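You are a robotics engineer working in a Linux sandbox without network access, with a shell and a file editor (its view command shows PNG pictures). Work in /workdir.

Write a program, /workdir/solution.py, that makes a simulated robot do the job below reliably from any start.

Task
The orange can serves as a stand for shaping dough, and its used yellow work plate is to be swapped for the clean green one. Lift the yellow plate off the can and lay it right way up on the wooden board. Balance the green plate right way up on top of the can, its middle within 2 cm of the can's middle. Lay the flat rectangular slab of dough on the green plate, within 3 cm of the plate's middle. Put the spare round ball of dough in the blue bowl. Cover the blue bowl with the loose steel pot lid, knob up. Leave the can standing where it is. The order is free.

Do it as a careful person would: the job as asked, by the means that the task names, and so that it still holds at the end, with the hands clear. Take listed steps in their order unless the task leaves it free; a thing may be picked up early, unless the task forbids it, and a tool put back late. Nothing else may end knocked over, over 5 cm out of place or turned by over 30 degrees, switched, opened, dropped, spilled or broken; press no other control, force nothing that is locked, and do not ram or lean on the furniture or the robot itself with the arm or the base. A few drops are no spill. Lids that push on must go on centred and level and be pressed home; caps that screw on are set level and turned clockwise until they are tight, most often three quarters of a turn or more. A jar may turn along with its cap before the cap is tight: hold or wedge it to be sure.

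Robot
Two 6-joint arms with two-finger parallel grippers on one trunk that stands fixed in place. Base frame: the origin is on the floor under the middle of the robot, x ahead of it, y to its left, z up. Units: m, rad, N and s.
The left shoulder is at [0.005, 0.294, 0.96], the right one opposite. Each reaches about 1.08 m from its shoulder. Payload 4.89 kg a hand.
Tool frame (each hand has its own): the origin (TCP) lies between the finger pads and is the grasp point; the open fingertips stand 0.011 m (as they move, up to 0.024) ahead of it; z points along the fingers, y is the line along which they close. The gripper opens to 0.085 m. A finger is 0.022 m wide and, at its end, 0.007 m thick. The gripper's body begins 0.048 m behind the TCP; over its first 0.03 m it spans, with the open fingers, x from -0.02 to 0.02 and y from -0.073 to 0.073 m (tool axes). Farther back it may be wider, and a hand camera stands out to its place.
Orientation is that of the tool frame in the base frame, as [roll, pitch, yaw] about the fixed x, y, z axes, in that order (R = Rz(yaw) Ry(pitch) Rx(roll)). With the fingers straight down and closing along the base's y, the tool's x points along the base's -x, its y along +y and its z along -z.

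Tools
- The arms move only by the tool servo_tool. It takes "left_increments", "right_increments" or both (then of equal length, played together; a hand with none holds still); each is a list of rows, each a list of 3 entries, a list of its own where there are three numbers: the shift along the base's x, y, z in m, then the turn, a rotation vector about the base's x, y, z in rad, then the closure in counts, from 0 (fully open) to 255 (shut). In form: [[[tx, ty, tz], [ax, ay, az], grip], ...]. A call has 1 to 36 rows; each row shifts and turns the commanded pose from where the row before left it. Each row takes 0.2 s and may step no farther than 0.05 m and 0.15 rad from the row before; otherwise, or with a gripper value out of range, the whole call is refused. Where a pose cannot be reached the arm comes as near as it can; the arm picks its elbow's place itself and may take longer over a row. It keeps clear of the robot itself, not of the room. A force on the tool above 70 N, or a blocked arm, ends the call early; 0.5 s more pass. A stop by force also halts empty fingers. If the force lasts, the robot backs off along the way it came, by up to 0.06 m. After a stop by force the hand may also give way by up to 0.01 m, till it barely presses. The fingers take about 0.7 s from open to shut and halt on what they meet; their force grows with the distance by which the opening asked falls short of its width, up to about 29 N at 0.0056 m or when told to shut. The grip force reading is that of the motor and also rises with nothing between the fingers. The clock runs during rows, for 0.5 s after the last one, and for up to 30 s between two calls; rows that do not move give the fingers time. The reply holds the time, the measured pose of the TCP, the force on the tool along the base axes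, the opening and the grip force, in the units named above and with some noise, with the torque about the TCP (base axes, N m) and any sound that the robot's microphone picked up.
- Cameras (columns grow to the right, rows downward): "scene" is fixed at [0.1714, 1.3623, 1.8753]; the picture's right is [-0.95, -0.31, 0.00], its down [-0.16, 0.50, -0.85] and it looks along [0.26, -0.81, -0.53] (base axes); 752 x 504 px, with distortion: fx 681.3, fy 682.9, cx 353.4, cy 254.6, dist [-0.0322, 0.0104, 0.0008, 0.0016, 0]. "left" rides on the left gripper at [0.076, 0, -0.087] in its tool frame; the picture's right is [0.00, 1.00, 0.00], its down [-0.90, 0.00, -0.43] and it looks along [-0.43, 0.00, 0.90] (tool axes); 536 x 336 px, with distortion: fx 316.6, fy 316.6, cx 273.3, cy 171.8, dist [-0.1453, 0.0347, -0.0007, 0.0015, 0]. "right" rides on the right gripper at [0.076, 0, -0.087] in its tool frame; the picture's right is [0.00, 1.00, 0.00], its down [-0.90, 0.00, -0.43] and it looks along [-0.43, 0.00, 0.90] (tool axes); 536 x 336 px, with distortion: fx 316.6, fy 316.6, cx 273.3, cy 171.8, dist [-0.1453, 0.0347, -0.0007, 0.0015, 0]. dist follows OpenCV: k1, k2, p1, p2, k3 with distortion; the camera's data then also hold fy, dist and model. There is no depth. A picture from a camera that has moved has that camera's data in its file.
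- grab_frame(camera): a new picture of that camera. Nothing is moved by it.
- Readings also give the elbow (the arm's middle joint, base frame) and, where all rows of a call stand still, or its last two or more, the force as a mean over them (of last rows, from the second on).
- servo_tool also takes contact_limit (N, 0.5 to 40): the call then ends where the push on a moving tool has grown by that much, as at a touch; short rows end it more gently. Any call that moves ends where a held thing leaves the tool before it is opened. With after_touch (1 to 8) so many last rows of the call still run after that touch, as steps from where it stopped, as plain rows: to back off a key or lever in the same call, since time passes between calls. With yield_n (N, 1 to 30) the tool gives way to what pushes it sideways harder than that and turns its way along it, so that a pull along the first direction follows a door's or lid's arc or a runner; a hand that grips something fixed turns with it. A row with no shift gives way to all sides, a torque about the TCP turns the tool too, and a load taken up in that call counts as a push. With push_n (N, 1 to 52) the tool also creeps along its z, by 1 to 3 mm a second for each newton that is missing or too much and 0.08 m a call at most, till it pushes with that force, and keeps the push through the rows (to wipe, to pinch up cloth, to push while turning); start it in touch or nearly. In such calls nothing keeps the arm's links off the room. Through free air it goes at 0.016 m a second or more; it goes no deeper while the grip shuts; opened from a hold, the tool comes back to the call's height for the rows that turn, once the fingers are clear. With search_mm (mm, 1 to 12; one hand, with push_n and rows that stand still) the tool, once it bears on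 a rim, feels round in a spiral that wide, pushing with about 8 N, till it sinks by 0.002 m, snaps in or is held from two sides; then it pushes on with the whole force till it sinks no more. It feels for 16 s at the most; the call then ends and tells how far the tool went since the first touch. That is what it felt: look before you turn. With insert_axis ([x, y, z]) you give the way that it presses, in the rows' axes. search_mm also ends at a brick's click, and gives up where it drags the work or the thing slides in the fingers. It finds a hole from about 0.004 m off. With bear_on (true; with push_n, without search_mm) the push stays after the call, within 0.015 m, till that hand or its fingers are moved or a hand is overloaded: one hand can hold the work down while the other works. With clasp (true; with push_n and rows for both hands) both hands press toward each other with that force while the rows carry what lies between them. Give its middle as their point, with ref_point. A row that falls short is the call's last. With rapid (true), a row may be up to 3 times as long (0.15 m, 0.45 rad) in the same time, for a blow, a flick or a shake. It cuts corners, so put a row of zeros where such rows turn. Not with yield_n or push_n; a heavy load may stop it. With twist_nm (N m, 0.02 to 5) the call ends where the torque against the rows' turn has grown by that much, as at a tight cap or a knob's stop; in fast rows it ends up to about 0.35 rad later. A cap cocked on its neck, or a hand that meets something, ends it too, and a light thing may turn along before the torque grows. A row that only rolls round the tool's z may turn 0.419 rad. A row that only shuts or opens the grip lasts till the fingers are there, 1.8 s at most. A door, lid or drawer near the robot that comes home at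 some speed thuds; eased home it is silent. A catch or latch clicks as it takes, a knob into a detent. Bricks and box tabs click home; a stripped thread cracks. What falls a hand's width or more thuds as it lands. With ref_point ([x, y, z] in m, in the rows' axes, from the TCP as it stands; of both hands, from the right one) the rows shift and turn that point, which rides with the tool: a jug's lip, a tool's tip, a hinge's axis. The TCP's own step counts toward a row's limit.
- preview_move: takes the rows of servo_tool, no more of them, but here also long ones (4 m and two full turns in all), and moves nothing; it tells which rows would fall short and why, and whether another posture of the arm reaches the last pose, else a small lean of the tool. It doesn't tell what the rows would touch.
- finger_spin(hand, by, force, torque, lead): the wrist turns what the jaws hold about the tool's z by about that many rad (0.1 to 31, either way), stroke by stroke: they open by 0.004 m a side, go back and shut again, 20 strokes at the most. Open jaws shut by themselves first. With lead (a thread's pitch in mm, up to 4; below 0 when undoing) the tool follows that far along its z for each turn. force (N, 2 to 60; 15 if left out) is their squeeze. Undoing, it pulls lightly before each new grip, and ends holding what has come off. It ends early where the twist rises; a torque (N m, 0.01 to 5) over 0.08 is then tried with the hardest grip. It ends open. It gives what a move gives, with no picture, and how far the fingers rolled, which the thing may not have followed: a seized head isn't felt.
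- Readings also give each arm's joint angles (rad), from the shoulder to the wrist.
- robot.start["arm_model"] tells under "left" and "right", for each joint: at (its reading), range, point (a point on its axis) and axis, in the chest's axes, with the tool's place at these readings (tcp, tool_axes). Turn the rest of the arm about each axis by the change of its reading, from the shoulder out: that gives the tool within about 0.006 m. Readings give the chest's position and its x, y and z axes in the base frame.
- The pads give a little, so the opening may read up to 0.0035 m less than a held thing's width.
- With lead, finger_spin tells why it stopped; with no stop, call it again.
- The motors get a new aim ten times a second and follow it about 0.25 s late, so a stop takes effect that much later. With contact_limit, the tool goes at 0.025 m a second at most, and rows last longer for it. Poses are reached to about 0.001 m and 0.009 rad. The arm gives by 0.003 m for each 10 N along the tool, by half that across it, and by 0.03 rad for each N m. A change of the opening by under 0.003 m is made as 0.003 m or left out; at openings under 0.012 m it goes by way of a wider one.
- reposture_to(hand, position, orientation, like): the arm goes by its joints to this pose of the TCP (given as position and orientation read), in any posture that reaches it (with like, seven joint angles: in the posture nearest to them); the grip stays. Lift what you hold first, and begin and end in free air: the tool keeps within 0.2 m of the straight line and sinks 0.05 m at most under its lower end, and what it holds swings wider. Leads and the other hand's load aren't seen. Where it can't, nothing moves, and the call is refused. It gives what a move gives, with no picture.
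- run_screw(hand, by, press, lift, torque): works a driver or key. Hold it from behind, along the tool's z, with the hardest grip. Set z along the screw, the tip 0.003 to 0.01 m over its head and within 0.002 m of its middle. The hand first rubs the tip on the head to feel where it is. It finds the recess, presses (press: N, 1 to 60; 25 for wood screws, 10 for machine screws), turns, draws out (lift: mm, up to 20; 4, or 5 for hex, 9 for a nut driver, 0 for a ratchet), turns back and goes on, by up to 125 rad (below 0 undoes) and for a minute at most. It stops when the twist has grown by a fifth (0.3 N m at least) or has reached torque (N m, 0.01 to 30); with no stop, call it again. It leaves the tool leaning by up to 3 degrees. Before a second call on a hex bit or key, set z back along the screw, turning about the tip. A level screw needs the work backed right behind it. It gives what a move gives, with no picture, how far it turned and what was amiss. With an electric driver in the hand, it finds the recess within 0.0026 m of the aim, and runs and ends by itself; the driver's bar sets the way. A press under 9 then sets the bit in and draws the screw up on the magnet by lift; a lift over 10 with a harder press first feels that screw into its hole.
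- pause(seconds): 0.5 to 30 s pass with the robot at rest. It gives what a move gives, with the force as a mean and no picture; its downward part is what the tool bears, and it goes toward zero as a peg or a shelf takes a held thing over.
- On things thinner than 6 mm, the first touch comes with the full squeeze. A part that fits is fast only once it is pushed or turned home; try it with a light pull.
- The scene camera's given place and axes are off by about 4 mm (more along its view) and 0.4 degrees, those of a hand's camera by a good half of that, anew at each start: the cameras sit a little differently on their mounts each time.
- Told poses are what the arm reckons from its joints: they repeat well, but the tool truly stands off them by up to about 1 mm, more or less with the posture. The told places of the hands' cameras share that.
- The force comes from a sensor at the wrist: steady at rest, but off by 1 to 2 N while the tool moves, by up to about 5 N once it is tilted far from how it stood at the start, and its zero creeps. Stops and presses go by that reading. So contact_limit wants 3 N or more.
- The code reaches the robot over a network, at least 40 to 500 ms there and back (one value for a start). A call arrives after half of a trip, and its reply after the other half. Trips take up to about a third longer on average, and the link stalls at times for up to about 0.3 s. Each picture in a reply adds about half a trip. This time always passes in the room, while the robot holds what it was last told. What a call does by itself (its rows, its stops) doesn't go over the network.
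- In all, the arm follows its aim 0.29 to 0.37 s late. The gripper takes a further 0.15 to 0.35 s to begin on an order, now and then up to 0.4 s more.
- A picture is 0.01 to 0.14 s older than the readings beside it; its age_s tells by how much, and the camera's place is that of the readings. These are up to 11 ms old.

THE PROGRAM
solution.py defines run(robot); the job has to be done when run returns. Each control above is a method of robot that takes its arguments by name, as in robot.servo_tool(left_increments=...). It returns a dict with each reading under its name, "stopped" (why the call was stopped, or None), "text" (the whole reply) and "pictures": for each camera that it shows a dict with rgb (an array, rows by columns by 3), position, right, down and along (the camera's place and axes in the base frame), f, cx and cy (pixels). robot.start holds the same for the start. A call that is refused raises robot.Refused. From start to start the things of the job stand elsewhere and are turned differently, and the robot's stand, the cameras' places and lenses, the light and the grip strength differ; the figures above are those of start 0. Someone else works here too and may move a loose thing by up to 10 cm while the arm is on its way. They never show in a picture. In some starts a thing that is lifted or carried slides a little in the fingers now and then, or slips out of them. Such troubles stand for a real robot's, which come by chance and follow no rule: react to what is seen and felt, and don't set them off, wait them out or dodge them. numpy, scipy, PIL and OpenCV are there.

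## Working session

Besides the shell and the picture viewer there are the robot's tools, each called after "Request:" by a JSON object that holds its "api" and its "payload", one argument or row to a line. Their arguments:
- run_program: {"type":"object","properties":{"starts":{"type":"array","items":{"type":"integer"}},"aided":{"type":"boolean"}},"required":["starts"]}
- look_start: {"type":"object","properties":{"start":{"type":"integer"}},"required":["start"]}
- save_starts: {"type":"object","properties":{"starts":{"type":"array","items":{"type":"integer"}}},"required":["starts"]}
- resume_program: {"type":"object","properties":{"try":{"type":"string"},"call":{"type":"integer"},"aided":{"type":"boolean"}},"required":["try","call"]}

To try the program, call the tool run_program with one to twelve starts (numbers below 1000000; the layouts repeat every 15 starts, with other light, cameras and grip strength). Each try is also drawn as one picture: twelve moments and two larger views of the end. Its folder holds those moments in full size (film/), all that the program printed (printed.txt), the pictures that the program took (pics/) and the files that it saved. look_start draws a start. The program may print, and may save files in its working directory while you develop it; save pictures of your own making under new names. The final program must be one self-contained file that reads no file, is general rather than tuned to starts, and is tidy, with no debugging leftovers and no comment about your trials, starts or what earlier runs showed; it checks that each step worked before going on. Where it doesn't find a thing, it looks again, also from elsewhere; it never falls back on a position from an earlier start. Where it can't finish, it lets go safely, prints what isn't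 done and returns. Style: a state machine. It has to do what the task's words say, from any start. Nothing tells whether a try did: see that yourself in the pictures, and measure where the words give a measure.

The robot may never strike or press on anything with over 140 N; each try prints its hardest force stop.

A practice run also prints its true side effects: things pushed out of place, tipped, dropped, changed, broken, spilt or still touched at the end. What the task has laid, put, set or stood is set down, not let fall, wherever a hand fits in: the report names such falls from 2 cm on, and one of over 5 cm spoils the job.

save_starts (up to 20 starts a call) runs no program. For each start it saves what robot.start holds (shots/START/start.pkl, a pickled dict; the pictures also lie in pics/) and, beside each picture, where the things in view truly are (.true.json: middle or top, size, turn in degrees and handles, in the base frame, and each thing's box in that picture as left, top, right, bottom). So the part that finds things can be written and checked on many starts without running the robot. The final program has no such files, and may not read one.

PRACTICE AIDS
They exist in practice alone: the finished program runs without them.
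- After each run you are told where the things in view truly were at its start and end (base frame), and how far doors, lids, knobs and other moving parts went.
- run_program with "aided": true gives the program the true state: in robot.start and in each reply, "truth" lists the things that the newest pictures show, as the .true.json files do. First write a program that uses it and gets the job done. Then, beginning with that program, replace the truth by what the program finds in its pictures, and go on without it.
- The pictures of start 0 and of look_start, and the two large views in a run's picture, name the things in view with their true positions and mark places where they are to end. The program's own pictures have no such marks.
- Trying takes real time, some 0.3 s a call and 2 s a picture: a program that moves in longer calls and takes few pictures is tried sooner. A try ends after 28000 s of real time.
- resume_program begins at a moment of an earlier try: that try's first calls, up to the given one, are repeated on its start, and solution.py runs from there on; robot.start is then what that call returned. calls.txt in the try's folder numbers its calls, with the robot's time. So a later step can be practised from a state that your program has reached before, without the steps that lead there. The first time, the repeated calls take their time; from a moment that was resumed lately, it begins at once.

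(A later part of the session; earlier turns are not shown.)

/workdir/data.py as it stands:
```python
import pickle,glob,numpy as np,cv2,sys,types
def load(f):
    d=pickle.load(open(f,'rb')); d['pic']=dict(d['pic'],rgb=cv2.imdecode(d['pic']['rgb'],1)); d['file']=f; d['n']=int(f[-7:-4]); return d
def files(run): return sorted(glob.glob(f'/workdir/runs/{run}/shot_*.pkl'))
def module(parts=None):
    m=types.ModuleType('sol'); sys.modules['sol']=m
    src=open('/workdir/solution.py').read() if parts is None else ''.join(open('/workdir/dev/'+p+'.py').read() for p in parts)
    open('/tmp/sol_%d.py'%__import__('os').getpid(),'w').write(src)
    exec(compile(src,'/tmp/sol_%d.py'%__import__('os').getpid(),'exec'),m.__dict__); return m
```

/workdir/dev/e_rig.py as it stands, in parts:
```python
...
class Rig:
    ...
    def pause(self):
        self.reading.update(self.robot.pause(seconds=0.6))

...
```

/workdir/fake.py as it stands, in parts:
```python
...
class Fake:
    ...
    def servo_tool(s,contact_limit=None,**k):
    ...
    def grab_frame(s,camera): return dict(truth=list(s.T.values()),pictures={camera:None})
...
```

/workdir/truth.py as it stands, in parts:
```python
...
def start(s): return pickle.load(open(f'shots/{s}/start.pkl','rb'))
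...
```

```bash
cd /workdir && for s in 4; do echo "== $s"; cat runs/016_start$s/log.txt | grep -v "travel\|rrt\|STATE choose\|  look" | cut -c1-150 | sed -n '14,200p' | grep -v "^  hold yel" | awk '/STATE reach \(.slab/{p=1} /STATE reach \(.(ball|lid|green|yel)/{p=0} !p'; done
```

```text
== 4
  at grasp err [-0.0004 -0.0007 -0.0001] None
    closed 0.004 27.5
STATE lift ('yellow', 'left') 43.6
  lift [0. 0. 0.] [0.0583 0.0583]
STATE carry ('yellow', 'left') 45.4
SETBACK in carry: the way ahead is no longer clear
STATE recover ('yellow', 'left') 49.2
STATE lift ('yellow', 'left') 51.3
  lift [0. 0. 0.] [0.0524 0.0524]
  lift [0. 0. 0.] [0.053 0.053]
SETBACK in lift: stopped in row 5 (left hand): the held thing left the tool; the commanded pose is now the measured one
STATE recover ('yellow', 'left') 56.7
STATE survey ('yellow', 'left') 58.0
    found yellow [0.642 0.057 0.911] adrift 1.79 [('l', 0.98, 0.98), ('r', 0.87, 0.88), ('s', 0.92, 0.97)]
STATE reach ('yellow', 'left') 63.8
  plan yellow left score 0.0089 w 0.026 p [0.639  0.1353 0.9522] z [ 0.05 -0.79 -0.61] y [-0.04  0.61 -0.8 ]
STATE grasp ('yellow', 'left') 86.2
  at grasp err [-0.0005  0.0013 -0.0001] None
    closed 0.0047 28.9
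STATE lift ('yellow', 'left') 92.5
  lift [-0.009  0.004  0.   ] [-0.0043  0.0024]
  lift [-0.002  0.005  0.   ] [0.0029 0.0079]
STATE carry ('yellow', 'left') 96.7
  place score 0.0072 p [0.5655 0.25   0.9449] z [ 0.37 -0.83 -0.42]
STATE set_down ('yellow', 'left') 100.3
  down err [-0.0002 -0.     -0.0026] F [-1.4, 1.6, -1.5] w 0.0047 stopped in row 9 (left hand): the force on the tool changed by as much as was asked;
STATE release ('yellow', 'left') 104.6
STATE reach ('green', 'right') 109.0
  plan green right score 0.0059 w 0.026 p [ 0.5698 -0.3526  0.9776] z [ 0.77  0.51 -0.39] y [0.32 0.21 0.92]
STATE grasp ('green', 'right') 134.4
  at grasp err [0.0001 0.0002 0.0005] None
    closed 0.0029 26.5
STATE lift ('green', 'right') 140.7
  lift [0. 0. 0.] [0.0166 0.0166]
  hold green [0.0011 0.0125 0.0984] tilt 3.8 seen True w 0.0032 ff 26.2
STATE carry ('green', 'right') 142.4
  hold green [0.0009 0.0123 0.0987] tilt 2.7 seen True w 0.0032 ff 27.3
  hold green [0.001  0.0122 0.0978] tilt 0.7 seen True w 0.0032 ff 27.3
  place score 0.0128 p [ 0.6108 -0.1382  1.0416] z [ 0.69  0.62 -0.38]
STATE set_down ('green', 'right') 149.8
  down err [-0.0001  0.0006 -0.0006] F [0.5, -0.4, -3.8] w 0.0032 stopped in row 9 (right hand): the force on the tool changed by as much as was asked
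  hold green [0.0009 0.0127 0.0972] tilt 0.3 seen True w 0.0032 ff 26.5
STATE release ('green', 'right') 154.0
STATE reach ('ball', 'right') 205.9
  plan ball right score -0.0013 w 0.072 p [ 0.8568 -0.1762  0.9208] z [ 0. -0. -1.] y [ 0.94 -0.34  0.  ]
STATE grasp ('ball', 'right') 235.3
  at grasp err [ 0.0002  0.0001 -0.0012] None
    squeeze 0.0463 0.0475 4.3
STATE lift ('ball', 'right') 242.9
  lift [0. 0. 0.] [0.0148 0.0148]
  hold ball [ 0.0003 -0.0001  0.0207] tilt 0.5 seen True w 0.0475 ff 3.2
STATE carry ('ball', 'right') 244.7
  hold ball [-0.      0.0002  0.0209] tilt 4.0 seen True w 0.0475 ff 3.5
  hold ball [-0.0003  0.0005  0.0211] tilt 9.1 seen True w 0.0475 ff 3.8
  hold ball [-0.0007  0.0005  0.0214] tilt 13.9 seen True w 0.0475 ff 3.4
  hold ball [-0.0019  0.0013  0.0214] tilt 12.4 seen True w 0.0475 ff 3.7
  hold ball [-0.0011  0.0011  0.0219] tilt 12.6 seen True w 0.0475 ff 3.8
  hold ball [-0.0002  0.0014  0.0218] tilt 12.6 seen True w 0.0475 ff 3.5
  hold ball [-0.0001  0.0028  0.023 ] tilt 10.6 seen True w 0.0475 ff 4.0
SETBACK in carry: stopped in row 8 (right hand): the held thing left the tool; the commanded pose is now the measured one
STATE recover ('ball', 'right') 278.2
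  hold ball [-0.0001  0.0028  0.023 ] seen False w 0.0457 ff 0.0
STATE survey ('ball', 'right') 284.1
    found ball [ 0.542 -0.208  0.9  ]  3.0 [('l', 1.0, 1.0), ('r', 1.0, 1.0), ('s', 1.0, 1.0)]
STATE reach ('ball', 'left') 287.9
  plan ball left score -0.0014 w 0.072 p [ 0.5433 -0.2119  0.9211] z [-0.  0. -1.] y [-0.98 -0.17  0.  ]
STATE grasp ('ball', 'left') 315.1
  at grasp err [ 0.0007 -0.0003 -0.0007] None
    squeeze 0.0463 0.0468 4.1
STATE lift ('ball', 'left') 323.9
  lift [0. 0. 0.] [0.0229 0.0229]
  hold ball [-0.0001  0.0002  0.0209] tilt 1.1 seen True w 0.0468 ff 3.8
STATE carry ('ball', 'left') 325.6
  hold ball [-0.      0.0002  0.0208] tilt 1.1 seen True w 0.0468 ff 3.7
  hold ball [0.0007 0.0012 0.021 ] tilt 5.9 seen True w 0.0468 ff 3.8
  hold ball [-0.0002  0.0018  0.0215] tilt 14.7 seen True w 0.0468 ff 3.4
  place score -0.0027 p [ 0.6606 -0.3069  0.9369] z [ 0.12 -0.21 -0.97]
STATE set_down ('ball', 'left') 336.7
  down err [ 0.0002  0.0001 -0.0028] F [-1.2, 0.1, 0.7] w 0.0468 stopped in row 9 (left hand): the force on the tool changed by as much as was asked; 
  hold ball [-0.0011  0.0024  0.0214] tilt 14.7 seen True w 0.0468 ff 3.8
STATE release ('ball', 'left') 341.9
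STATE reach ('lid', 'right') 345.9
  plan lid right score 0.0147 w 0.055 p [ 0.8426 -0.0088  0.9493] z [ 0.12 -0.04 -0.99] y [-0.32 -0.95 -0.  ]
    found lid [ 0.833 -0.062  0.9  ]  1.63 [('l', 0.83, 1.0), ('r', 1.0, 1.0)]
  plan lid right score 0.0087 w 0.055 p [ 0.8344 -0.0636  0.9492] z [-0.09  0.1  -0.99] y [0.75 0.66 0.  ]
STATE grasp ('lid', 'right') 392.9
  at grasp err [0.0002 0.0002 0.0006] None
    closed 0.0374 30.7
STATE lift ('lid', 'right') 399.6
  lift [-0.007 -0.007  0.   ] [-0.0025  0.0039]
  hold lid [-0.0067 -0.0001  0.0511] tilt 3.0 seen True w 0.0374 ff 31.0
  lift [-0.004 -0.004  0.   ] [0.0005 0.0037]
  hold lid [-0.0061 -0.0008  0.053 ] tilt 0.2 seen True w 0.0374 ff 30.8
  lift [0. 0. 0.] [0.0044 0.0044]
  hold lid [-0.0069 -0.0012  0.0545] tilt 0.1 seen True w 0.0374 ff 31.0
STATE carry ('lid', 'right') 406.2
  hold lid [-0.0048 -0.0009  0.0503] tilt 0.4 seen True w 0.0374 ff 30.9
  hold lid [-0.0028 -0.0007  0.0461] tilt 0.6 seen True w 0.0374 ff 30.6
  hold lid [-0.0013 -0.0013  0.0446] tilt 1.7 seen True w 0.0374 ff 31.2
  hold lid [-0.0037 -0.0014  0.0492] tilt 1.6 seen True w 0.0374 ff 30.8
  hold lid [-0.0039 -0.0019  0.0495] tilt 1.7 seen True w 0.0374 ff 30.2
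  hold lid [-0.0041 -0.0037  0.0504] tilt 5.1 seen True w 0.0374 ff 30.8
  hold lid [-0.0045 -0.0029  0.0515] tilt 5.0 seen True w 0.0374 ff 30.8
  hold lid [-0.0054 -0.0027  0.0512] tilt 4.8 seen True w 0.0374 ff 31.2
  hold lid [-0.0054 -0.0024  0.052 ] tilt 5.9 seen True w 0.0374 ff 30.2
  hold lid [-0.0052 -0.0027  0.0524] tilt 4.7 seen True w 0.0374 ff 31.2
  hold lid [-0.0048 -0.0038  0.0521] tilt 5.9 seen True w 0.0374 ff 30.4
  hold lid [-0.0047 -0.0037  0.0511] tilt 5.0 seen True w 0.0374 ff 30.3
  hold lid [-0.0085 -0.0034  0.0569] tilt 3.2 seen True w 0.0374 ff 30.5
  hold lid [-0.0092 -0.0044  0.0582] tilt 1.0 seen True w 0.0374 ff 30.7
  hold lid [-0.0069 -0.0031  0.0534] tilt 2.6 seen True w 0.0374 ff 30.6
  hold lid [-0.0056 -0.0033  0.0511] tilt 1.1 seen True w 0.0374 ff 30.9
  place score 0.0119 p [ 0.6514 -0.2978  1.0149] z [ 0.14 -0.05 -0.99]
STATE set_down ('lid', 'right') 483.6
  down err [-0.0001 -0.     -0.0025] F [0.4, 0.8, 1.8] w 0.0371 stopped in row 9 (right hand): the force on the tool changed by as much as was asked; 
  hold lid [-0.0051 -0.0036  0.0506] tilt 0.6 seen True w 0.0371 ff 31.2
STATE release ('lid', 'right') 488.0
STATE seek ('lid', 'right') 492.2
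  seek ball [ 0.663 -0.309  0.906]
STATE seek ('lid', 'right') 496.6
  seek ball [ 0.634 -0.318  0.9  ]
STATE seek ('lid', 'right') 501.8
  seek ball [ 0.694 -0.338  0.9  ]
STATE seek ('lid', 'right') 505.7
  seek ball [ 0.614 -0.278  0.9  ]
STATE seek ('lid', 'right') 512.7
  seek ball [ 0.734 -0.278  0.9  ]
STATE seek ('lid', 'right') 518.2
  seek ball [ 0.654 -0.378  0.9  ]
STATE seek ('lid', 'right') 532.0
  seek ball [ 0.654 -0.278  0.907]
STATE seek ('lid', 'right') 539.2
  seek ball [ 0.574 -0.058  0.9  ]
STATE finish ('lid', 'right') 543.6
END yellow [0.6023 0.1695 0.9273] yaw 21 tilt 1
END green [ 0.6816 -0.0744  1.0269] yaw 5 tilt 0
END can [ 0.6816 -0.0745  0.9579] yaw -6 tilt 0
END bowl [ 0.6534 -0.3018  0.9319] yaw -5 tilt 1
END board [0.6021 0.1677 0.9071] yaw 2 tilt 0
END lid [ 0.6525 -0.2992  0.9853] yaw -109 tilt 0
END ball [ 0.6628 -0.3093  0.9232] yaw -43 tilt 0
END slab [ 0.6799 -0.074   1.033 ] yaw -165 tilt 2
```

```bash
cd /workdir && grep -h "squeeze\|hold slab\|hold ball" runs/016_start{1,3,6,7}/log.txt runs/015_*/log.txt | sed 's/\[.*\]//; s/seen True//' | awk '{printf "%s | ", $0} /squeeze/{ } END{print ""}' | sed 's/  */ /g; s/hold //g; s/tilt [0-9.]* //g; s/squeeze/\nSQ/g' | cut -c1-230
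```

```text
 
SQ 0.0445 0.0452 3.2 | 
SQ 0.041 0.0424 6.2 | slab w 0.0412 ff 0.1 | slab seen False w 0.0412 ff 0.0 | slab seen False w 0.0412 ff 0.1 | 
SQ 0.0445 0.0448 1.8 | 
SQ 0.041 0.042 3.7 | slab w 0.042 ff 3.8 | slab w 0.042 ff 4.2 | slab w 0.042 ff 3.5 | slab w 0.042 ff 3.9 | slab w 0.042 ff 3.8 | slab w 0.042 ff 3.2 | 
SQ 0.0463 0.048 4.5 | ball w 0.048 ff 3.9 | ball w 0.0476 ff 3.6 | ball w 0.0476 ff 4.0 | ball w 0.0476 ff 3.9 | ball w 0.0476 ff 3.7 | ball w 0.0476 ff 3.4 | 
SQ 0.0445 0.0452 2.3 | 
SQ 0.041 0.0428 4.4 | slab w 0.0424 ff 4.5 | slab w 0.0428 ff 4.9 | slab w 0.042 ff 3.8 | 
SQ 0.0445 0.0452 2.5 | 
SQ 0.041 0.0428 4.5 | slab w 0.0424 ff 5.0 | slab w 0.0424 ff 4.6 | slab w 0.042 ff 3.6 | 
SQ 0.0712 0.0724 2.4 | 
SQ 0.0677 0.0697 5.1 | slab seen False w 0.0689 ff 3.2 | slab w 0.0689 ff 3.2 | slab w 0.0689 ff 3.4 | slab w 0.0689 ff 3.2 | slab w 0.0689 ff 3.3 | slab w 0.0689 ff 3.0 | 
SQ 0.0712 0.0724 2.4 | 
SQ 0.0677 0.0697 5.1 | slab w 0.0689 ff 3.1 | slab w 0.0689 ff 2.7 | slab w 0.0689 ff 3.1 | slab w 0.0689 ff 2.9 | slab w 0.0689 ff 3.7 | 
SQ 0.0463 0.0489 4.0 | ball w 0.0483 ff 3.2 | ball w 0.0483 ff 3.4 | ball w 0.0483 ff 3.1 | ball w 0.0483 ff 3.8 | ball w 0.0483 ff 3.4 | 
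SQ 0.0445 0.0451 3.2 | 
SQ 0.041 0.0423 4.9 | slab w 0.0423 ff 5.2 | slab w 0.0423 ff 5.4 | slab w 0.0423 ff 4.7 | slab w 0.0423 ff 4.7 | slab w 0.0423 ff 5.1 | 
SQ 0.0463 0.0476 4.0 | ball w 0.0476 ff 3.4 | ball w 0.0476 ff 3.7 | ball w 0.0476 ff 3.8 | ball w 0.0476 ff 3.3 | ball w 0.0476 ff 3.6 | ball w 0.0476 ff 3.2 | 
SQ 0.0445 0.0449 1.7 | 
SQ 0.041 0.0415 1.4 | 
SQ 0.0445 0.0449 0.4 | 
SQ 0.041 0.0415 1.1 | 
SQ 0.0445 0.0449 0.7 | 
SQ 0.041 0.0396 2.3 | slab w 0.0396 ff 1.8 | slab w 0.0396 ff 3.0 | slab w 0.0396 ff 1.7 | slab w 0.0396 ff 2.2 | slab w 0.0396 ff 2.6 | slab w 0.0396 ff 1.7 | slab w 0.0396 ff 2.2 | 
SQ 0.0463 0.0464 0.7 | 
SQ 0.0428 0.0404 3.5 | ball w 0.0396 ff 2.5 | ball w 0.04 ff 3.0 | ball w 0.04 ff 2.2 | ball seen False w 0.0432 ff 0.0 | 
SQ 0.0463 0.0464 1.9 | 
SQ 0.0428 0.0524 0.2 | 
SQ 0.0463 0.0451 0.9 | 
SQ 0.0428 0.0432 1.7 | 
SQ 0.0463 0.046 0.2 | 
SQ 0.0428 0.0437 2.1 | ball w 0.0428 ff 0.1 | ball seen False w 0.0428 ff 0.0 | ball seen False w 0.0428 ff 0.0 | 
SQ 0.0463 0.0464 0.9 | 
SQ 0.0428 0.0432 0.3 | 
SQ 0.0463 0.046 0.0 | 
SQ 0.0428 0.0432 1.2 | 
SQ 0.0463 0.048 4.0 | ball w 0.048 ff 4.0 | ball w 0.048 ff 3.8 | ball w 0.048 ff 4.0 | ball w 0.048 ff 4.1 | ball w 0.0476 ff 4.1 | 
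SQ 0.0445 0.0447 2.3 | 
SQ 0.0414 0.0433 3.7 | slab w 0.0428 ff 3.3 | slab w 0.0428 ff 3.2 | slab w 0.0428 ff 3.3 | slab w 0.0428 ff 2.9 | slab w 0.0428 ff 3.1 | slab w 0.0428 ff 3.2 | slab w 0.0428 ff 3.5 | slab w 0.0428 ff 2.7 | slab w 0.0428 ff 3.2 | 
SQ 0.0463 0.0483 5.7 | ball w 0.0481 ff 4.8 | ball w 0.0481 ff 5.2 | ball w 0.0481 ff 5.0 | ball w 0.0481 ff 5.0 | ball w 0.0481 ff 4.7 | 
SQ 0.0712 0.0724 2.0 | 
SQ 0.0681 0.0699 3.9 | slab seen False w 0.0697 ff 2.8 | slab w 0.0697 ff 2.7 | slab w 0.0697 ff 2.9 | slab w 0.0697 ff 2.5 | slab w 0.0697 ff 1.8 | 
SQ 0.065 0.0664 4.5 | slab w 0.0664 ff 4.0 | slab w 0.0664 ff 4.5 | slab w 0.0667 ff 3.9 | slab w 0.0667 ff 4.2 | slab w 0.0667 ff 4.1 | slab w 0.0664 ff 4.2 | slab w 0.0667 ff 4.3 | 
SQ 0.0463 0.0489 4.1 | ball w 0.0483 ff 3.3 | ball w 0.0483 ff 3.3 | ball w 0.0483 ff 4.0 | ball w 0.0483 ff 3.4 | ball w 0.0483 ff 3.2 | 
SQ 0.0445 0.0448 1.3 | 
SQ 0.0414 0.0443 1.2 | 
SQ 0.0383 0.0365 12.2 | slab w 0.0348 ff 13.9 | slab w 0.0383 ff 1.7 | slab w 0.0383 ff 1.8 | slab w 0.0383 ff 1.7 | slab w 0.0383 ff 1.2 | slab w 0.0383 ff 1.5 | slab w 0.0383 ff 1.8 | slab w 0.0383 ff 1.5 | slab w 0.0383 ff 1.5 
SQ 0.0445 0.0448 0.7 | 
SQ 0.0414 0.0424 0.8 | 
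SQ 0.0383 0.0389 1.4 | 
SQ 0.0445 0.0448 0.1 | 
SQ 0.0414 0.0424 1.0 | 
SQ 0.0383 0.0389 0.8 | 
SQ 0.0445 0.0448 0.1 | 
SQ 0.0414 0.0421 0.3 | 
SQ 0.0383 0.0389 1.5 | 
SQ 0.0445 0.0448 0.1 | 
SQ 0.0414 0.0421 0.8 | 
SQ 0.0383 0.0389 1.9 | 
SQ 0.0445 0.0448 2.2 | 
SQ 0.0414 0.042 3.7 | slab w 0.0416 ff 2.9 | slab w 0.0416 ff 3.1 | slab w 0.0416 ff 3.6 | slab w 0.0416 ff 3.6 | slab w 0.0416 ff 3.0 | slab w 0.0416 ff 3.6 | slab w 0.0416 ff 3.5 | slab w 0.0416 ff 3.5 | slab w 0.0416 ff 3.8 | s
SQ 0.0463 0.048 3.6 | ball w 0.048 ff 4.0 | ball w 0.048 ff 3.5 | ball w 0.048 ff 3.7 | ball w 0.048 ff 3.9 | ball w 0.0476 ff 3.9 | 
```

```bash
cd /workdir && grep -n "plan slab\|plan ball\|squeeze\|at grasp\|STATE grasp\|SETB" runs/016_start7/log.txt | cut -c1-140 | sed -n 5,60p; python3 - <<'EOF'
from data import *
for run in ('016_start7','016_start4','016_start8','016_start6'):
    last=None
    for f in files(run)[::3]:
        d=pickle.load(open(f,'rb'))['truth']
        s=[(n,d[n].get('size'),[ (k,v) for k,v in d[n].items() if k not in('name','centre','size','yaw','tilt','box','at','foot_top_z','box_px')]) for n in ('slab','ball') if n in d]
        k=str([x[:2] for x in s])
        if k!=last: print(run,f[-7:-4],str(s)[:200]); last=k
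EOF
```

```text
86:  plan slab right score 0.0114 w 0.070 p [ 0.8414 -0.1721  0.9248] z [-0.  0. -1.] y [-1.    0.07  0.  ]
88:STATE grasp ('slab', 'right') 141.9
89:  at grasp err [-0.001   0.0002  0.001 ] None
91:    squeeze 0.0445 0.0449 1.7
92:    squeeze 0.041 0.0415 1.4
93:SETBACK in grasp: the fingers did not get a grip on the slab
104:  plan slab right score 0.0099 w 0.070 p [ 0.8419 -0.1731  0.9246] z [-0.01  0.   -1.  ] y [-1.    0.05  0.01]
106:STATE grasp ('slab', 'right') 179.9
107:  at grasp err [-0.0004  0.0008 -0.    ] None
109:    squeeze 0.0445 0.0449 0.4
110:    squeeze 0.041 0.0415 1.1
111:SETBACK in grasp: the fingers did not get a grip on the slab
122:  plan slab right score 0.0050 w 0.070 p [ 0.8441 -0.1713  0.9257] z [-0.02 -0.12 -0.99] y [-1.    0.06  0.01]
124:STATE grasp ('slab', 'right') 219.6
125:  at grasp err [-0.0001 -0.0001  0.001 ] None
127:    squeeze 0.0445 0.0449 0.7
128:    squeeze 0.041 0.0396 2.3
141:SETBACK in carry: the way ahead is no longer clear
164:  plan ball right score -0.0007 w 0.072 p [ 0.9077 -0.1273  0.9223] z [ 0.12  0.04 -0.99] y [-0.34  0.94 -0.  ]
166:STATE grasp ('ball', 'right') 276.2
167:  at grasp err [-0.0001 -0.0003 -0.0005] None
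169:    squeeze 0.0463 0.0464 0.7
170:    squeeze 0.0428 0.0404 3.5
183:SETBACK in carry: stopped in row 12 (right hand): the held thing left the tool; the commanded pose is now the measured one
196:  plan ball right score 0.0003 w 0.072 p [ 0.8114 -0.2278  0.9239] z [-0.25 -0.29 -0.92] y [ 0.77 -0.64  0.  ]
198:STATE grasp ('ball', 'right') 347.1
199:  at grasp err [0.0006 0.0002 0.0007] None
201:    squeeze 0.0463 0.0464 1.9
202:    squeeze 0.0428 0.0524 0.2
203:SETBACK in grasp: the fingers did not get a grip on the ball
214:  plan ball right score -0.0007 w 0.072 p [ 0.8111 -0.2289  0.9239] z [-0.25 -0.29 -0.92] y [ 0.77 -0.64  0.  ]
216:STATE grasp ('ball', 'right') 406.4
217:  at grasp err [-0.     -0.0005  0.    ] None
219:    squeeze 0.0463 0.0451 0.9
220:    squeeze 0.0428 0.0432 1.7
221:SETBACK in grasp: the fingers did not get a grip on the ball
232:  plan ball right score -0.0017 w 0.072 p [ 0.8105 -0.2295  0.924 ] z [-0.25 -0.29 -0.92] y [ 0.77 -0.64  0.  ]
234:STATE grasp ('ball', 'right') 461.5
235:  at grasp err [ 0.0007 -0.0004  0.0009] None
237:    squeeze 0.0463 0.046 0.2
238:    squeeze 0.0428 0.0437 2.1
248:SETBACK in carry: the ball has slipped out
262:  plan ball right score 0.0011 w 0.072 p [ 0.8107 -0.2292  0.9288] z [-0.19 -0.22 -0.96] y [ 0.37 -0.92  0.13]
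264:STATE grasp ('ball', 'right') 527.8
265:  at grasp err [-0.0001  0.0003 -0.0003] None
267:    squeeze 0.0463 0.0464 0.9
268:    squeeze 0.0428 0.0432 0.3
269:SETBACK in grasp: the fingers did not get a grip on the ball
280:  plan ball right score -0.0039 w 0.072 p [ 0.8107 -0.2295  0.9287] z [-0.19 -0.22 -0.96] y [ 0.37 -0.92  0.13]
282:STATE grasp ('ball', 'right') 587.6
283:  at grasp err [-0.0002  0.0009  0.0007] None
285:    squeeze 0.0463 0.046 0.0
286:    squeeze 0.0428 0.0432 1.2
287:SETBACK in grasp: the fingers did not get a grip on the ball
016_start7 001 [('slab', [0.08, 0.05, 0.018], []), ('ball', [0.058, 0.058, 0.035], [])]
016_start4 001 [('slab', [0.08, 0.05, 0.018], []), ('ball', [0.058, 0.058, 0.035], [])]
016_start8 001 [('slab', [0.08, 0.05, 0.018], []), ('ball', [0.058, 0.058, 0.035], [])]
016_start6 001 [('slab', [0.08, 0.05, 0.018], []), ('ball', [0.058, 0.058, 0.035], [])]
```

```bash
cd /workdir && sed -n '87p;90p;95,98p;105p;108p;126p;130,135p' runs/016_start7/log.txt | cut -c1-120; sed -n '165p;168p;171,176p' runs/016_start7/log.txt | cut -c1-120; cat dev/ex5.py; cat runs/014_start*/log.txt runs/014_start*/printed.txt | cut -c1-250 | head -40
```

```text
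  look 44 lr 0.1s yel:2+ gre:1+ can:2+ bow:3+ boa:2+ lid:2+ bal:1+ sla:2+
  look 46 lr 0.1s yel:2+ gre:1+ can:2+ bow:3+ boa:2+ lid:2+ bal:1. sla:2+
STATE survey ('slab', 'right') 159.2
    rrt 8
  travel right [ 0.348 -0.216  1.278] legs [(108, 0.0133), (48, 0.1132)]
  look 49 lrs 0.3s yel:1+ gre:1+ can:2+ bow:2+ boa:2+ lid:2+ bal:1+ sla:1+
  look 53 lr 0.1s yel:1+ gre:1+ can:2+ bow:2+ boa:2+ lid:2+ bal:1+ sla:3+
  look 55 lr 0.2s yel:1+ gre:1+ can:2+ bow:2+ boa:2+ lid:2+ bal:1. sla:3+
  look 64 lr 0.1s yel:2+ gre:1+ can:2+ bow:2+ boa:2+ lid:2+ bal:1. sla:3+
  lift [0. 0. 0.] [0.0102 0.0102]
  look 66 lr 0.2s yel:1+ gre:1+ can:2+ bow:2+ boa:2+ lid:2+ bal:1. sla:2+h(0)
  hold slab [-0.0061 -0.0006  0.024 ] tilt 49.0 seen True w 0.0396 ff 1.8
  lift [0. 0. 0.] [0.0261 0.0261]
  look 68 lr 0.1s yel:2+ gre:1+ can:2+ bow:3+ boa:2+ lid:2+ bal:1. sla:3+h(0)
  hold slab [-0.0044 -0.0011  0.0256] tilt 48.1 seen True w 0.0396 ff 3.0
  look 85 lr 0.1s yel:2+ gre:2+ can:2+ bow:2+ boa:2+ lid:2+ bal:2+ sla:3+
  look 87 lr 0.1s yel:2+ gre:2+ can:2+ bow:2+ boa:2+ lid:2+ bal:2+ sla:3+
STATE lift ('ball', 'right') 289.5
  lift [0. 0. 0.] [0.0231 0.0231]
  look 89 lr 0.1s yel:2+ gre:2+ can:2+ bow:2+ boa:2+ lid:2+ bal:4+h(17) sla:3+
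  hold ball [ 0.0015 -0.001   0.0225] tilt 0.6 seen True w 0.0396 ff 2.5
STATE choose ('ball', 'right') 291.3
STATE carry ('ball', 'right') 291.3

import os
def run(robot):
    k=next(k for k in range(99) if not os.path.exists('/tmp/claim%d'%k) and not os.system('mkdir /tmp/claim%d 2>/dev/null'%k))
    ang,bw,sw=TESTS[k%len(TESTS)]
    job=Job(robot); rig=job.rig; T=job.things; job.begin()
    for name,asks in (('ball',bw),('slab',sw)):
        h='left'
        job.view(h,T[name].at(0.02)); job.eyes.look(*HANDS)
        tell=lambda: '%.1f/%.1f'%(1000*rig.width(h),rig.squeeze(h))
        th=T[name]; o=grasps(th); sc=rate_grasps(job.space(h),th,o,'counter')
        rel=np.degrees(np.arctan2(o.R[:,1,1],o.R[:,0,1]))
        if name=='ball': sc[np.abs((rel-ang+90)%180-90)>5.1]=-np.inf
        for i in job.shortlist(h,o,sc):
            g=o[i]
            if job.travel(h,(way_out(name,g.p,g.R),g.R),float(g.width)): break
        else:
            print(ang,'none'); continue
        job.eyes.look(*HANDS); g=g.following(th,T[name]); th=T[name]
        rig.straight(h,way_out(name,g.p,g.R),g.R,0.01); rig.straight(h,g.p,g.R,0.01)
        out=['%s dir %d lean %d ask %s'%(name,rel[i]%180,np.degrees(np.arccos(-g.R[2,2])),asks)]
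        for w in asks:
            s=rig.open_to(h,w/1000); rig.pause(); out.append(tell()+'!'*bool(s))
        out.append('|')
        for dz,pace in ((0.018,0.006),(0.06,0.024),(0.02,0.024),(0.06,0.024),(0.02,0.024),(0.06,0.024),(0.02,0.024)):
            s=rig.straight(h,g.p+dz*UP,g.R,pace); out.append(tell()+'!'*bool(s))
        rig.picture(h); t=DEV['raw'][name]; out.append('z %.3f tilt %s'%(t['centre'][2],t['tilt']))
        rig.straight(h,g.p+0.001*UP,g.R,0.006); rig.open_to(h,float(g.width)); rig.straight(h,way_out(name,g.p,g.R),g.R,0.02); job.eyes.look(h)
        print(' '.join(out))
    found yellow [0.637 0.034 1.015]  1.57 [('s', 0.97, 1.0), ('r', 0.35, 0.47), ('l', 0.55, 0.65)]
    found green [ 0.598 -0.201  0.953]  2.09 [('s', 0.62, 0.65), ('r', 0.97, 1.0), ('l', 0.58, 0.58)]
    found can [0.629 0.031 0.9  ]  0.74 [('s', 0.37, 0.45), ('r', 0.23, 0.3), ('l', 0.32, 0.32)]
    found board [0.561 0.225 0.9  ]  2.05 [('s', 1.0, 1.0), ('r', 0.22, 0.3), ('l', 0.93, 0.93)]
    found lid [0.794 0.091 0.9  ]  0.71 [('s', 0.87, 1.0)]
    found ball [ 0.806 -0.072  0.9  ]  2.0 [('s', 1.0, 1.0), ('r', 1.0, 1.0)]
    found slab [ 0.754 -0.231  0.9  ]  0.85 [('s', 0.3, 0.3), ('r', 0.55, 0.55)]
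  look 3 srl 4.7s yel:1+ gre:1+ can:1+ bow:-- boa:1+ lid:1+ bal:1+ sla:1+
  travel left [0.343 0.332 1.284] err [ 0.0003 -0.0006  0.0004] legs [(178, 0.0647)] None
  travel right [ 0.339 -0.198  1.271] err [ 0.0003 -0.0002 -0.    ] legs [(58, 0.0614)] None
    found bowl [ 0.598 -0.196  0.9  ]  0.22 [('l', 0.27, 0.27)]
  look 6 lrs 0.7s yel:1+ gre:1+ can:1+ bow:3+ boa:1+ lid:0+ bal:1+ sla:0+
  room Room(front=0.44200000000000017, wall=-0.3979999999999997)
    rrt 16
  travel left [ 0.749 -0.072  1.071] err [-0.0004  0.0005 -0.0004] legs [(196, 0.0747), (49, 0.0303)] None
  look 8 lr 0.2s yel:1+ gre:1+ can:1+ bow:2. boa:1+ lid:1+ bal:0+ sla:1+
  travel left [ 0.795 -0.087  0.972] err [0.0003 0.0001 0.0002] legs [(50, 0.0158)] None
  look 10 lr 0.1s yel:1+ gre:2+ can:1+ bow:2. boa:1+ lid:1. bal:1+ sla:1+
  look 12 l 0.0s yel:1. gre:2. can:1. bow:2. boa:1. lid:1. bal:2+ sla:1.
  travel left [ 0.691 -0.231  1.07 ] err [ 0.0011 -0.      0.0002] legs [(26, 0.0178), (21, 0.0266)] None
  look 14 lr 0.2s yel:1+ gre:2+ can:1+ bow:2. boa:1+ lid:1. bal:1+ sla:1+
  travel left [ 0.759 -0.197  0.974] err [-0.0008 -0.0002 -0.0004] legs [(50, 0.0198), (11, 0.015)] None
  look 16 lr 0.1s yel:1+ gre:1+ can:1+ bow:2. boa:1+ lid:1. bal:1+ sla:0+
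    found slab [ 0.748 -0.221  0.9  ]  1.0 [('l', 1.0, 1.0)]
  look 18 l 0.4s yel:1. gre:2. can:2. bow:2. boa:1. lid:1. bal:1. sla:1+
    found yellow [0.628 0.031 1.015]  1.26 [('s', 0.5, 0.58), ('l', 0.85, 0.87)]
    found green [ 0.601 -0.198  0.953]  1.43 [('s', 0.35, 0.35), ('r', 0.82, 0.82), ('l', 0.27, 0.27)]
    found can [0.629 0.032 0.9  ]  0.45 [('r', 0.27, 0.32), ('l', 0.23, 0.23)]
    found board [0.56  0.229 0.9  ]  1.52 [('s', 0.73, 0.83), ('l', 0.98, 1.0)]
    found lid [0.795 0.092 0.9  ]  1.33 [('s', 0.5, 0.5), ('l', 0.83, 0.83)]
    found ball [ 0.743 -0.243  0.9  ]  0.53 [('s', 0.65, 1.0), ('r', 0.42, 0.42)]
    found slab [ 0.816 -0.066  0.905] adrift 0.32 [('s', 0.62, 0.7), ('r', 0.4, 0.4)]
    mistaken ball
    found slab [ 0.75  -0.229  0.9  ]  1.45 [('s', 0.73, 0.8), ('r', 0.43, 0.43), ('l', 0.4, 0.43)]
    found ball [ 0.807 -0.077  0.9  ]  1.18 [('s', 0.73, 0.73), ('r', 0.45, 0.45)]
  look 3 srl 5.7s yel:2+ gre:1+ can:2+ bow:-- boa:3+ lid:3+ bal:2+ sla:3+
  travel left [0.331 0.322 1.294] err [0.0004 0.0003 0.0003] legs [(165, 0.0424)] None
  travel right [ 0.349 -0.233  1.264] err [-0.0005  0.0003  0.0003] legs [(41, 0.13)] None
    found bowl [ 0.597 -0.189  0.9  ]  0.29 [('l', 0.27, 0.3)]
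  look 6 lrs 0.5s yel:1+ gre:1+ can:2+ bow:8+ boa:2+ lid:2+ bal:1+ sla:2+
```

```bash
cd /workdir && cat runs/014_start*/printed.txt | cut -c1-200; for r in 012_start12 011_start12 010_start14 009_start14 008_start2; do echo $r; cat runs/$r/printed.txt | cut -c1-420 | grep -i "slab\|ball" | head -5; done; grep -n "" runs/016_start8/calls.txt | sed -n '95,108p' | cut -c1-220
```

```text
ball dir 130 lean 14 ask [40] 41.6/6.4 | 41.6/5.8 41.6/5.8 41.6/5.7 41.6/5.9 41.6/6.0 41.6/5.3 41.6/5.9 z 0.936 tilt 15
slab dir 1 lean 30 ask [40.5] 42.1/6.5 | 41.6/5.8 42.1/2.8 40.8/0.0! 40.8/0.0 40.8/0.0 40.8/0.0 40.8/0.1 z 0.909 tilt 0
ball dir 130 lean 14 ask [44.5] 45.9/4.2 | 45.5/2.8 45.5/3.1 45.5/3.5 45.5/3.3 45.5/3.1 45.5/2.8 45.5/2.9 z 0.936 tilt 15
130 none
ball dir 130 lean 14 ask [42.5] 44.5/5.0 | 52.4/0.1! 41.9/0.0 42.8/1.2 41.9/0.1 42.8/1.4 41.9/0.1 42.8/0.9 z 0.916 tilt 12
slab dir 1 lean 30 ask [42] 43.6/4.0 | 43.2/3.0 43.2/3.7 43.2/3.2 43.2/3.4 43.2/3.5 43.2/3.3 43.2/2.9 z 0.926 tilt 10
ball dir 130 lean 14 ask [46.3, 43.2] 47.6/2.6 44.9/4.4! | 44.9/3.3 44.9/4.1 44.9/4.0 44.9/3.7 44.9/4.1 44.9/4.1 44.9/4.0 z 0.936 tilt 14
slab dir 1 lean 30 ask [44.5, 41.4] 45.6/3.0 43.2/4.5 | 43.2/4.1 43.2/4.2 43.2/4.8 43.2/4.4 43.2/4.4 43.2/4.6 43.2/4.7 z 0.928 tilt 0
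ball dir 89 lean 15 ask [42.5] 46.0/6.5 | 46.0/6.6 46.0/6.8 46.0/7.1 46.0/6.5 46.0/6.7 46.0/5.9 46.0/6.6 z 0.935 tilt 14
slab dir 1 lean 30 ask [46, 42.8] 47.2/0.9 44.0/3.5 | 43.6/3.1 43.6/3.1 43.6/3.1 43.6/3.2 43.6/3.1 43.6/3.0 43.6/3.2 z 0.926 tilt 12
ball dir 89 lean 15 ask [44.5] 46.7/7.3 | 46.7/7.3 46.7/7.1 46.7/6.8 46.7/6.9 46.7/6.8 46.7/7.3 46.7/6.9 z 0.935 tilt 14
slab dir 1 lean 30 ask [39] 41.6/8.1 | 41.6/7.9 41.6/7.5 41.6/7.8 41.6/7.7 41.3/7.8 41.6/7.9 41.3/8.1 z 0.929 tilt 1
012_start12
011_start12
010_start14
009_start14
008_start2
95:95 145.4 s grab_frame
96:96 145.6 s grab_frame
97:97 148.2 s servo_tool
98:98 150.7 s servo_tool
99:99 150.7 s grab_frame
100:100 150.9 s grab_frame
101:101 152.6 s servo_tool
102:102 154.7 s servo_tool
103:103 154.8 s grab_frame
104:104 155.0 s grab_frame
105:105 161.2 s servo_tool
106:106 169.2 s servo_tool
107:107 169.3 s grab_frame
108:108 169.4 s grab_frame
```

```bash
cd /workdir && awk '$2>140 && $2<160' runs/016_start7/calls.txt | tr '\n' ';'; cp solution.py sol_dev_016.py; cat > solution.py <<'EOF'
def run(robot):
    h='right'
    def go(w,n=1):
        c=int(round(255*(1-w/0.0853)))
        r=robot.servo_tool(right_increments=[[[0,0,0],[0,0,0],c]]*n); a=(r[h+'_grip_width'],r[h+'_finger_force'],r['time'])
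        r=robot.pause(seconds=0.6); b=(r[h+'_grip_width'],r[h+'_finger_force'])
        print('%.1f: %.1f/%.1f %.1f/%.1f t%.1f'%(w*1e3,a[0]*1e3,a[1],b[0]*1e3,b[1],a[2]),end=' | ')
        return r
    print(robot.start['text'][:900])
    for w in (0.056,0.0525,0.049,0.0455,0.042): go(w)
    print()
    for w in (0.056,0.0525,0.049,0.0455,0.042,0.0385): r=go(w)
    print()
    for w in (0.056,0.0525,0.049,0.0455,0.042): go(w)
EOF
```

```text
71 141.9 s servo_tool;72 142.1 s grab_frame;73 142.4 s grab_frame;74 143.9 s servo_tool;75 146.8 s servo_tool;76 147.1 s grab_frame;77 147.4 s grab_frame;78 149.3 s servo_tool;79 150.7 s pause;80 152.8 s servo_tool;81 154.1 s pause;82 155.4 s pause;83 156.9 s servo_tool;84 159.2 s servo_tool;
```

Request:
{"api": "resume_program", "payload": {
  "try": "016_start7",
  "call": 77,
  "aided": true
}}

```text
start 7: the program ran to its end; ended at 194 s after 32 calls; force stops 0; side effects: dough slab broken; dough slab is still touched; picture: runs/017_start7/film.png
truly, at the start (base frame, m): fruit plate middle [0.73, -0.02, 1.026], turned -90.0 degrees; wooden board middle [0.71, 0.2, 0.908], turned 0.0 degrees; bread plate middle [0.7, -0.25, 0.964], turned -90.0 degrees; peach can middle [0.73, -0.02, 0.957], turned -90.0 degrees; dough slab middle [0.839, -0.173, 0.909], turned -92.0 degrees; dough ball middle [0.907, -0.127, 0.917], turned -91.0 degrees; soup bowl middle [0.7, -0.25, 0.931], turned -90.0 degrees; pot lid middle [0.895, 0.04, 0.922], turned -90.0 degrees; oven function knob middle [0.541, -0.577, 1.18], turned to 0.0 degrees (shut 0.0, open 120.0); strainer middle [0.75, -0.423, 1.291], turned -90.0 degrees; silicone pot grip middle [0.5, -0.542, 1.051], turned -90.0 degrees; silicone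 pot grip middle [0.5, -0.625, 1.051], turned -90.0 degrees; microwave door middle [0.478, -0.686, 1.391], turned to 0.0 degrees (shut 0.0, open 100.0)
truly, at the end (base frame, m): fruit plate middle [0.712, 0.201, 0.927], turned -78.0 degrees; wooden board middle [0.71, 0.2, 0.908], turned 0.0 degrees; bread plate middle [0.732, -0.02, 1.026], turned -87.0 degrees; peach can middle [0.73, -0.02, 0.957], turned -90.0 degrees; dough slab middle [0.84, -0.173, 0.909], turned -93.0 degrees; dough ball middle [0.907, -0.127, 0.917], turned -91.0 degrees; soup bowl middle [0.7, -0.25, 0.931], turned -90.0 degrees; pot lid middle [0.895, 0.04, 0.922], turned -90.0 degrees; utensil unit top drawer middle [0.794, -0.215, 0.719], slid to 0.0 (shut 0.0, open 0.43); salt jar middle [1.06, -0.035, 0.975], turned -90.0 degrees; utensil unit second drawer middle [0.795, -0.215, 0.539], slid to 0.0 (shut 0.0, open 0.43); serving spoon middle [1.036, 0.18, 1.023], turned -147.0 degrees; strainer middle [0.75, -0.423, 1.291], turned -90.0 degrees; utensil caddy middle [1.026, 0.217, 0.97], turned -90.0 degrees
truly, parts that move: oven function knob turns from 0 (shut) to 120 (open) degrees: 0 at the start, 0 to 0 on the way, 0 at the end; microwave door turns from 0 (shut) to 100 (open) degrees: 0 at the start, 0 to 0 on the way, 0 at the end; utensil unit top drawer slides from 0 (shut) to 430 (open) mm: 0 at the start, 0 to 0 on the way, 0 at the end; front right gas knob turns from 0 (shut) to 180 (open) degrees: 0 at the start, 0 to 0 on the way, 0 at the end; back right gas knob turns from 0 (shut) to 180 (open) degrees: 0 at the start, 0 to 0 on the way, 0 at the end; oven door turns from 0 (shut) to 88 (open) degrees: -0 at the start, -0 to -0 on the way, -0 at the end;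 utensil unit second drawer slides from 0 (shut) to 430 (open) mm: 0 at the start, 0 to 0 on the way, 0 at the end
taken
56.0: 55.9/0.1 55.9/0.2 t149.0 | 52.5: 52.0/0.3 52.0/0.3 t152.0 | 49.0: 47.3/1.2 47.3/0.7 t155.0 | 45.5: 44.9/1.7 44.9/1.6 t157.6 | 42.0: 42.4/3.1 42.4/3.4 t160.2 | 
56.0: 56.4/0.0 56.4/0.1 t162.9 | 52.5: 52.4/0.0 52.4/0.1 t165.9 | 49.0: 49.6/1.0 49.6/1.1 t168.8 | 45.5: 48.8/8.6 44.9/2.3 t171.6 | 42.0: 45.6/0.0 41.5/1.1 t174.8 | 38.5: 39.1/2.6 38.9/1.2 t178.1 | 
56.0: 55.9/0.1 55.9/0.1 t180.9 | 52.5: 52.8/0.0 52.8/0.1 t183.8 | 49.0: 48.8/0.0 48.8/0.0 t186.4 | 45.5: 46.0/0.0 46.0/0.0 t189.3 | 42.0: 42.4/0.4 42.0/0.5 t192.4 |
```

```bash
cd /workdir && cat > solution.py <<'EOF'
def run(robot):
    h='right'
    r=robot.preview_move(right_increments=[[[0,0,0.001],[0,0,0],50]]); print(list(r.keys()), r['text'][:300])
    r=robot.grab_frame(camera='right'); print(list(r.keys()))
    def go(w,n=8):
        c=int(round(255*(1-w/0.0853)))
        r=robot.servo_tool(right_increments=[[[0,0,0.0001],[0,0,0],c]]); t0=r['time']
        o='%.1f: %.1f/%.1f'%(w*1e3,r[h+'_grip_width']*1e3,r[h+'_finger_force'])
        for _ in range(n):
            r=robot.grab_frame(camera='right') if USE else robot.preview_move(right_increments=[[[0,0,0.001],[0,0,0],c]])
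            o+=' %.1f/%.1f'%(r[h+'_grip_width']*1e3,r[h+'_finger_force'])
        print(o,'dt %.2f'%(r['time']-t0))
    USE=h+'_grip_width' not in robot.preview_move(right_increments=[[[0,0,0.001],[0,0,0],50]])
    if USE and h+'_grip_width' not in r: return
    for w in (0.066,0.0625,0.059,0.0555,0.07,0.0555,0.0525,0.049,0.0455,0.042,0.056,0.049,0.0455,0.042,0.056,0.042): go(w)
EOF
```

```text
(no output)
```

Request:
{"api": "resume_program", "payload": {
  "try": "016_start7",
  "call": 77
}}

```text
start 7: the program ran to its end; ended at 148 s after 3 calls; force stops 0; side effects: none; picture: runs/018_start7/film.png
truly, at the start (base frame, m): fruit plate middle [0.73, -0.02, 1.026], turned -90.0 degrees; wooden board middle [0.71, 0.2, 0.908], turned 0.0 degrees; bread plate middle [0.7, -0.25, 0.964], turned -90.0 degrees; peach can middle [0.73, -0.02, 0.957], turned -90.0 degrees; dough slab middle [0.839, -0.173, 0.909], turned -92.0 degrees; dough ball middle [0.907, -0.127, 0.917], turned -91.0 degrees; soup bowl middle [0.7, -0.25, 0.931], turned -90.0 degrees; pot lid middle [0.895, 0.04, 0.922], turned -90.0 degrees; oven function knob middle [0.541, -0.577, 1.18], turned to 0.0 degrees (shut 0.0, open 120.0); strainer middle [0.75, -0.423, 1.291], turned -90.0 degrees; silicone pot grip middle [0.5, -0.542, 1.051], turned -90.0 degrees; silicone pot grip middle [0.5, -0.625, 1.051], turned -90.0 degrees; microwave door middle [0.478, -0.686, 1.391], turned to 0.0 degrees (shut 0.0, open 100.0)
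truly, at the end (base frame, m): fruit plate middle [0.712, 0.201, 0.927], turned -78.0 degrees; wooden board middle [0.71, 0.2, 0.908], turned 0.0 degrees; bread plate middle [0.732, -0.02, 1.026], turned -87.0 degrees; peach can middle [0.73, -0.02, 0.957], turned -90.0 degrees; dough slab middle [0.839, -0.173, 0.909], turned -92.0 degrees; dough ball middle [0.907, -0.127, 0.917], turned -91.0 degrees; soup bowl middle [0.7, -0.25, 0.931], turned -90.0 degrees; pot lid middle [0.895, 0.04, 0.922], turned -90.0 degrees; spoon crock middle [1.045, -0.2, 0.975], turned -90.0 degrees; utensil unit top drawer middle [0.794, -0.215, 0.719], slid to 0.0 (shut 0.0, open 0.43); wooden spoon middle [0.997, -0.198, 1.05], turned -162.0 degrees; salt jar middle [1.06, -0.035, 0.975], turned -90.0 degrees; wooden spatula middle [1.044, -0.136, 1.073], turned -154.0 degrees; salt jar lid middle [1.06, -0.035, 1.066], turned -90.0 degrees; wooden spoon middle [1.051, -0.273, 1.089], turned -147.0 degrees; utensil unit second drawer middle [0.795, -0.215, 0.539], slid to 0.0 (shut 0.0, open 0.43)
truly, parts that move: oven function knob turns from 0 (shut) to 120 (open) degrees: 0 at the start, 0 to 0 on the way, 0 at the end; microwave door turns from 0 (shut) to 100 (open) degrees: 0 at the start, 0 to 0 on the way, 0 at the end; utensil unit top drawer slides from 0 (shut) to 430 (open) mm: 0 at the start, 0 to 0 on the way, 0 at the end; utensil unit second drawer slides from 0 (shut) to 430 (open) mm: 0 at the start, 0 to 0 on the way, 0 at the end
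['stopped', 'text', 'every row is in reach', 'pictures'] every row is in reach
['stopped', 'text', 'taken', 'pictures']
```

```bash
cd /workdir && cat > solution.py <<'EOF'
def run(robot):
    h='right'
    def go(w,n=3,shift=0.0,rows=1):
        c=int(round(255*(1-w/0.0853)))
        r=robot.servo_tool(right_increments=[[[0,0,shift],[0,0,0],c]]*rows); t0=r['time']
        o='%.1f: %.1f/%.1f'%(w*1e3,r[h+'_grip_width']*1e3,r[h+'_finger_force'])
        for _ in range(n):
            r=robot.pause(seconds=0.5)
            o+=' %.1f/%.1f'%(r[h+'_grip_width']*1e3,r[h+'_finger_force'])
        print(o,'t %.1f'%t0)
    for w in (0.066,0.0625,0.059,0.0555,0.07,0.0555,0.07,0.0555,0.0525,0.049): go(w,2)
    for w in (0.0455,0.0455,0.042,0.042): go(w,6)
    for w in (0.056,0.0455,0.056,0.0455,0.07,0.0455,0.07,0.0455): go(w,2)
EOF
```

```text
(no output)
```

Request:
{"api": "resume_program", "payload": {
  "try": "016_start7",
  "call": 77
}}

```text
start 7: the program ran to its end; ended at 253 s after 82 calls; force stops 0; side effects: dough slab is still touched; picture: runs/019_start7/film.png
truly, at the start (base frame, m): fruit plate middle [0.73, -0.02, 1.026], turned -90.0 degrees; wooden board middle [0.71, 0.2, 0.908], turned 0.0 degrees; bread plate middle [0.7, -0.25, 0.964], turned -90.0 degrees; peach can middle [0.73, -0.02, 0.957], turned -90.0 degrees; dough slab middle [0.839, -0.173, 0.909], turned -92.0 degrees; dough ball middle [0.907, -0.127, 0.917], turned -91.0 degrees; soup bowl middle [0.7, -0.25, 0.931], turned -90.0 degrees; pot lid middle [0.895, 0.04, 0.922], turned -90.0 degrees; oven function knob middle [0.541, -0.577, 1.18], turned to 0.0 degrees (shut 0.0, open 120.0); strainer middle [0.75, -0.423, 1.291], turned -90.0 degrees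; silicone pot grip middle [0.5, -0.542, 1.051], turned -90.0 degrees; silicone pot grip middle [0.5, -0.625, 1.051], turned -90.0 degrees; microwave door middle [0.478, -0.686, 1.391], turned to 0.0 degrees (shut 0.0, open 100.0)
truly, at the end (base frame, m): fruit plate middle [0.712, 0.201, 0.927], turned -78.0 degrees; wooden board middle [0.71, 0.2, 0.908], turned 0.0 degrees; bread plate middle [0.732, -0.02, 1.026], turned -87.0 degrees; peach can middle [0.73, -0.02, 0.957], turned -90.0 degrees; dough slab middle [0.84, -0.173, 0.909], turned -93.0 degrees; dough ball middle [0.907, -0.127, 0.917], turned -91.0 degrees; soup bowl middle [0.7, -0.25, 0.931], turned -90.0 degrees; pot lid middle [0.895, 0.04, 0.922], turned -90.0 degrees; spoon crock middle [1.045, -0.2, 0.975], turned -90.0 degrees; utensil unit top drawer middle [0.794, -0.215, 0.719], slid to 0.0 (shut 0.0, open 0.43); wooden spoon middle [0.997, -0.198, 1.05], turned -162.0 degrees; salt jar middle [1.06, -0.035, 0.975], turned -90.0 degrees; wooden spatula middle [1.044, -0.136, 1.073], turned -154.0 degrees; salt jar lid middle [1.06, -0.035, 1.066], turned -90.0 degrees; wooden spoon middle [1.051, -0.273, 1.089], turned -147.0 degrees; utensil unit second drawer middle [0.795, -0.215, 0.539], slid to 0.0 (shut 0.0, open 0.43)
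truly, parts that move: oven function knob turns from 0 (shut) to 120 (open) degrees: 0 at the start, 0 to 0 on the way, 0 at the end; microwave door turns from 0 (shut) to 100 (open) degrees: 0 at the start, 0 to 0 on the way, 0 at the end; utensil unit top drawer slides from 0 (shut) to 430 (open) mm: 0 at the start, 0 to 0 on the way, 0 at the end; utensil unit second drawer slides from 0 (shut) to 430 (open) mm: 0 at the start, 0 to 0 on the way, 0 at the end
66.0: 66.0/0.0 66.0/0.1 66.0/0.1 t 148.8
62.5: 61.9/0.2 61.9/0.0 61.9/0.1 t 152.9
59.0: 59.2/0.0 59.2/0.0 59.2/0.1 t 157.0
55.5: 55.2/0.1 55.2/0.0 55.2/0.0 t 161.1
70.0: 70.1/0.1 70.1/0.0 70.1/0.0 t 164.9
55.5: 55.2/0.2 55.2/0.1 55.2/0.0 t 168.8
70.0: 70.1/0.1 70.1/0.0 70.1/0.1 t 172.9
55.5: 55.2/0.0 55.2/0.1 55.2/0.0 t 176.9
52.5: 52.0/0.2 52.0/0.1 52.0/0.3 t 181.0
49.0: 47.3/1.4 47.3/1.0 47.3/1.1 t 185.1
45.5: 44.9/1.4 44.9/2.0 44.9/1.7 44.9/1.8 44.9/1.8 44.9/1.9 44.9/1.6 t 188.7
45.5: 44.9/2.0 44.9/2.2 44.9/2.1 44.9/2.2 44.9/1.5 44.9/1.6 44.9/1.8 t 197.0
42.0: 42.4/3.4 42.4/3.8 42.4/3.3 42.4/3.6 42.4/3.3 42.4/3.9 42.4/4.0 t 205.8
42.0: 42.4/3.9 42.4/4.0 42.4/3.6 42.4/3.5 42.4/3.4 42.4/4.0 42.4/3.9 t 214.2
56.0: 56.4/0.1 56.4/0.0 56.4/0.1 t 223.1
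45.5: 46.0/1.3 46.0/1.4 46.0/1.6 t 227.0
56.0: 55.6/0.2 55.6/0.0 55.6/0.1 t 230.9
45.5: 43.7/3.1 43.7/2.9 43.7/3.1 t 234.8
70.0: 69.6/0.0 69.6/0.0 69.6/0.1 t 238.9
45.5: 44.9/1.5 44.9/1.7 44.9/2.0 t 243.0
70.0: 69.6/0.0 69.6/0.2 69.6/0.1 t 246.8
45.5: 44.4/1.6 44.4/2.3 44.4/2.3 t 250.7
```

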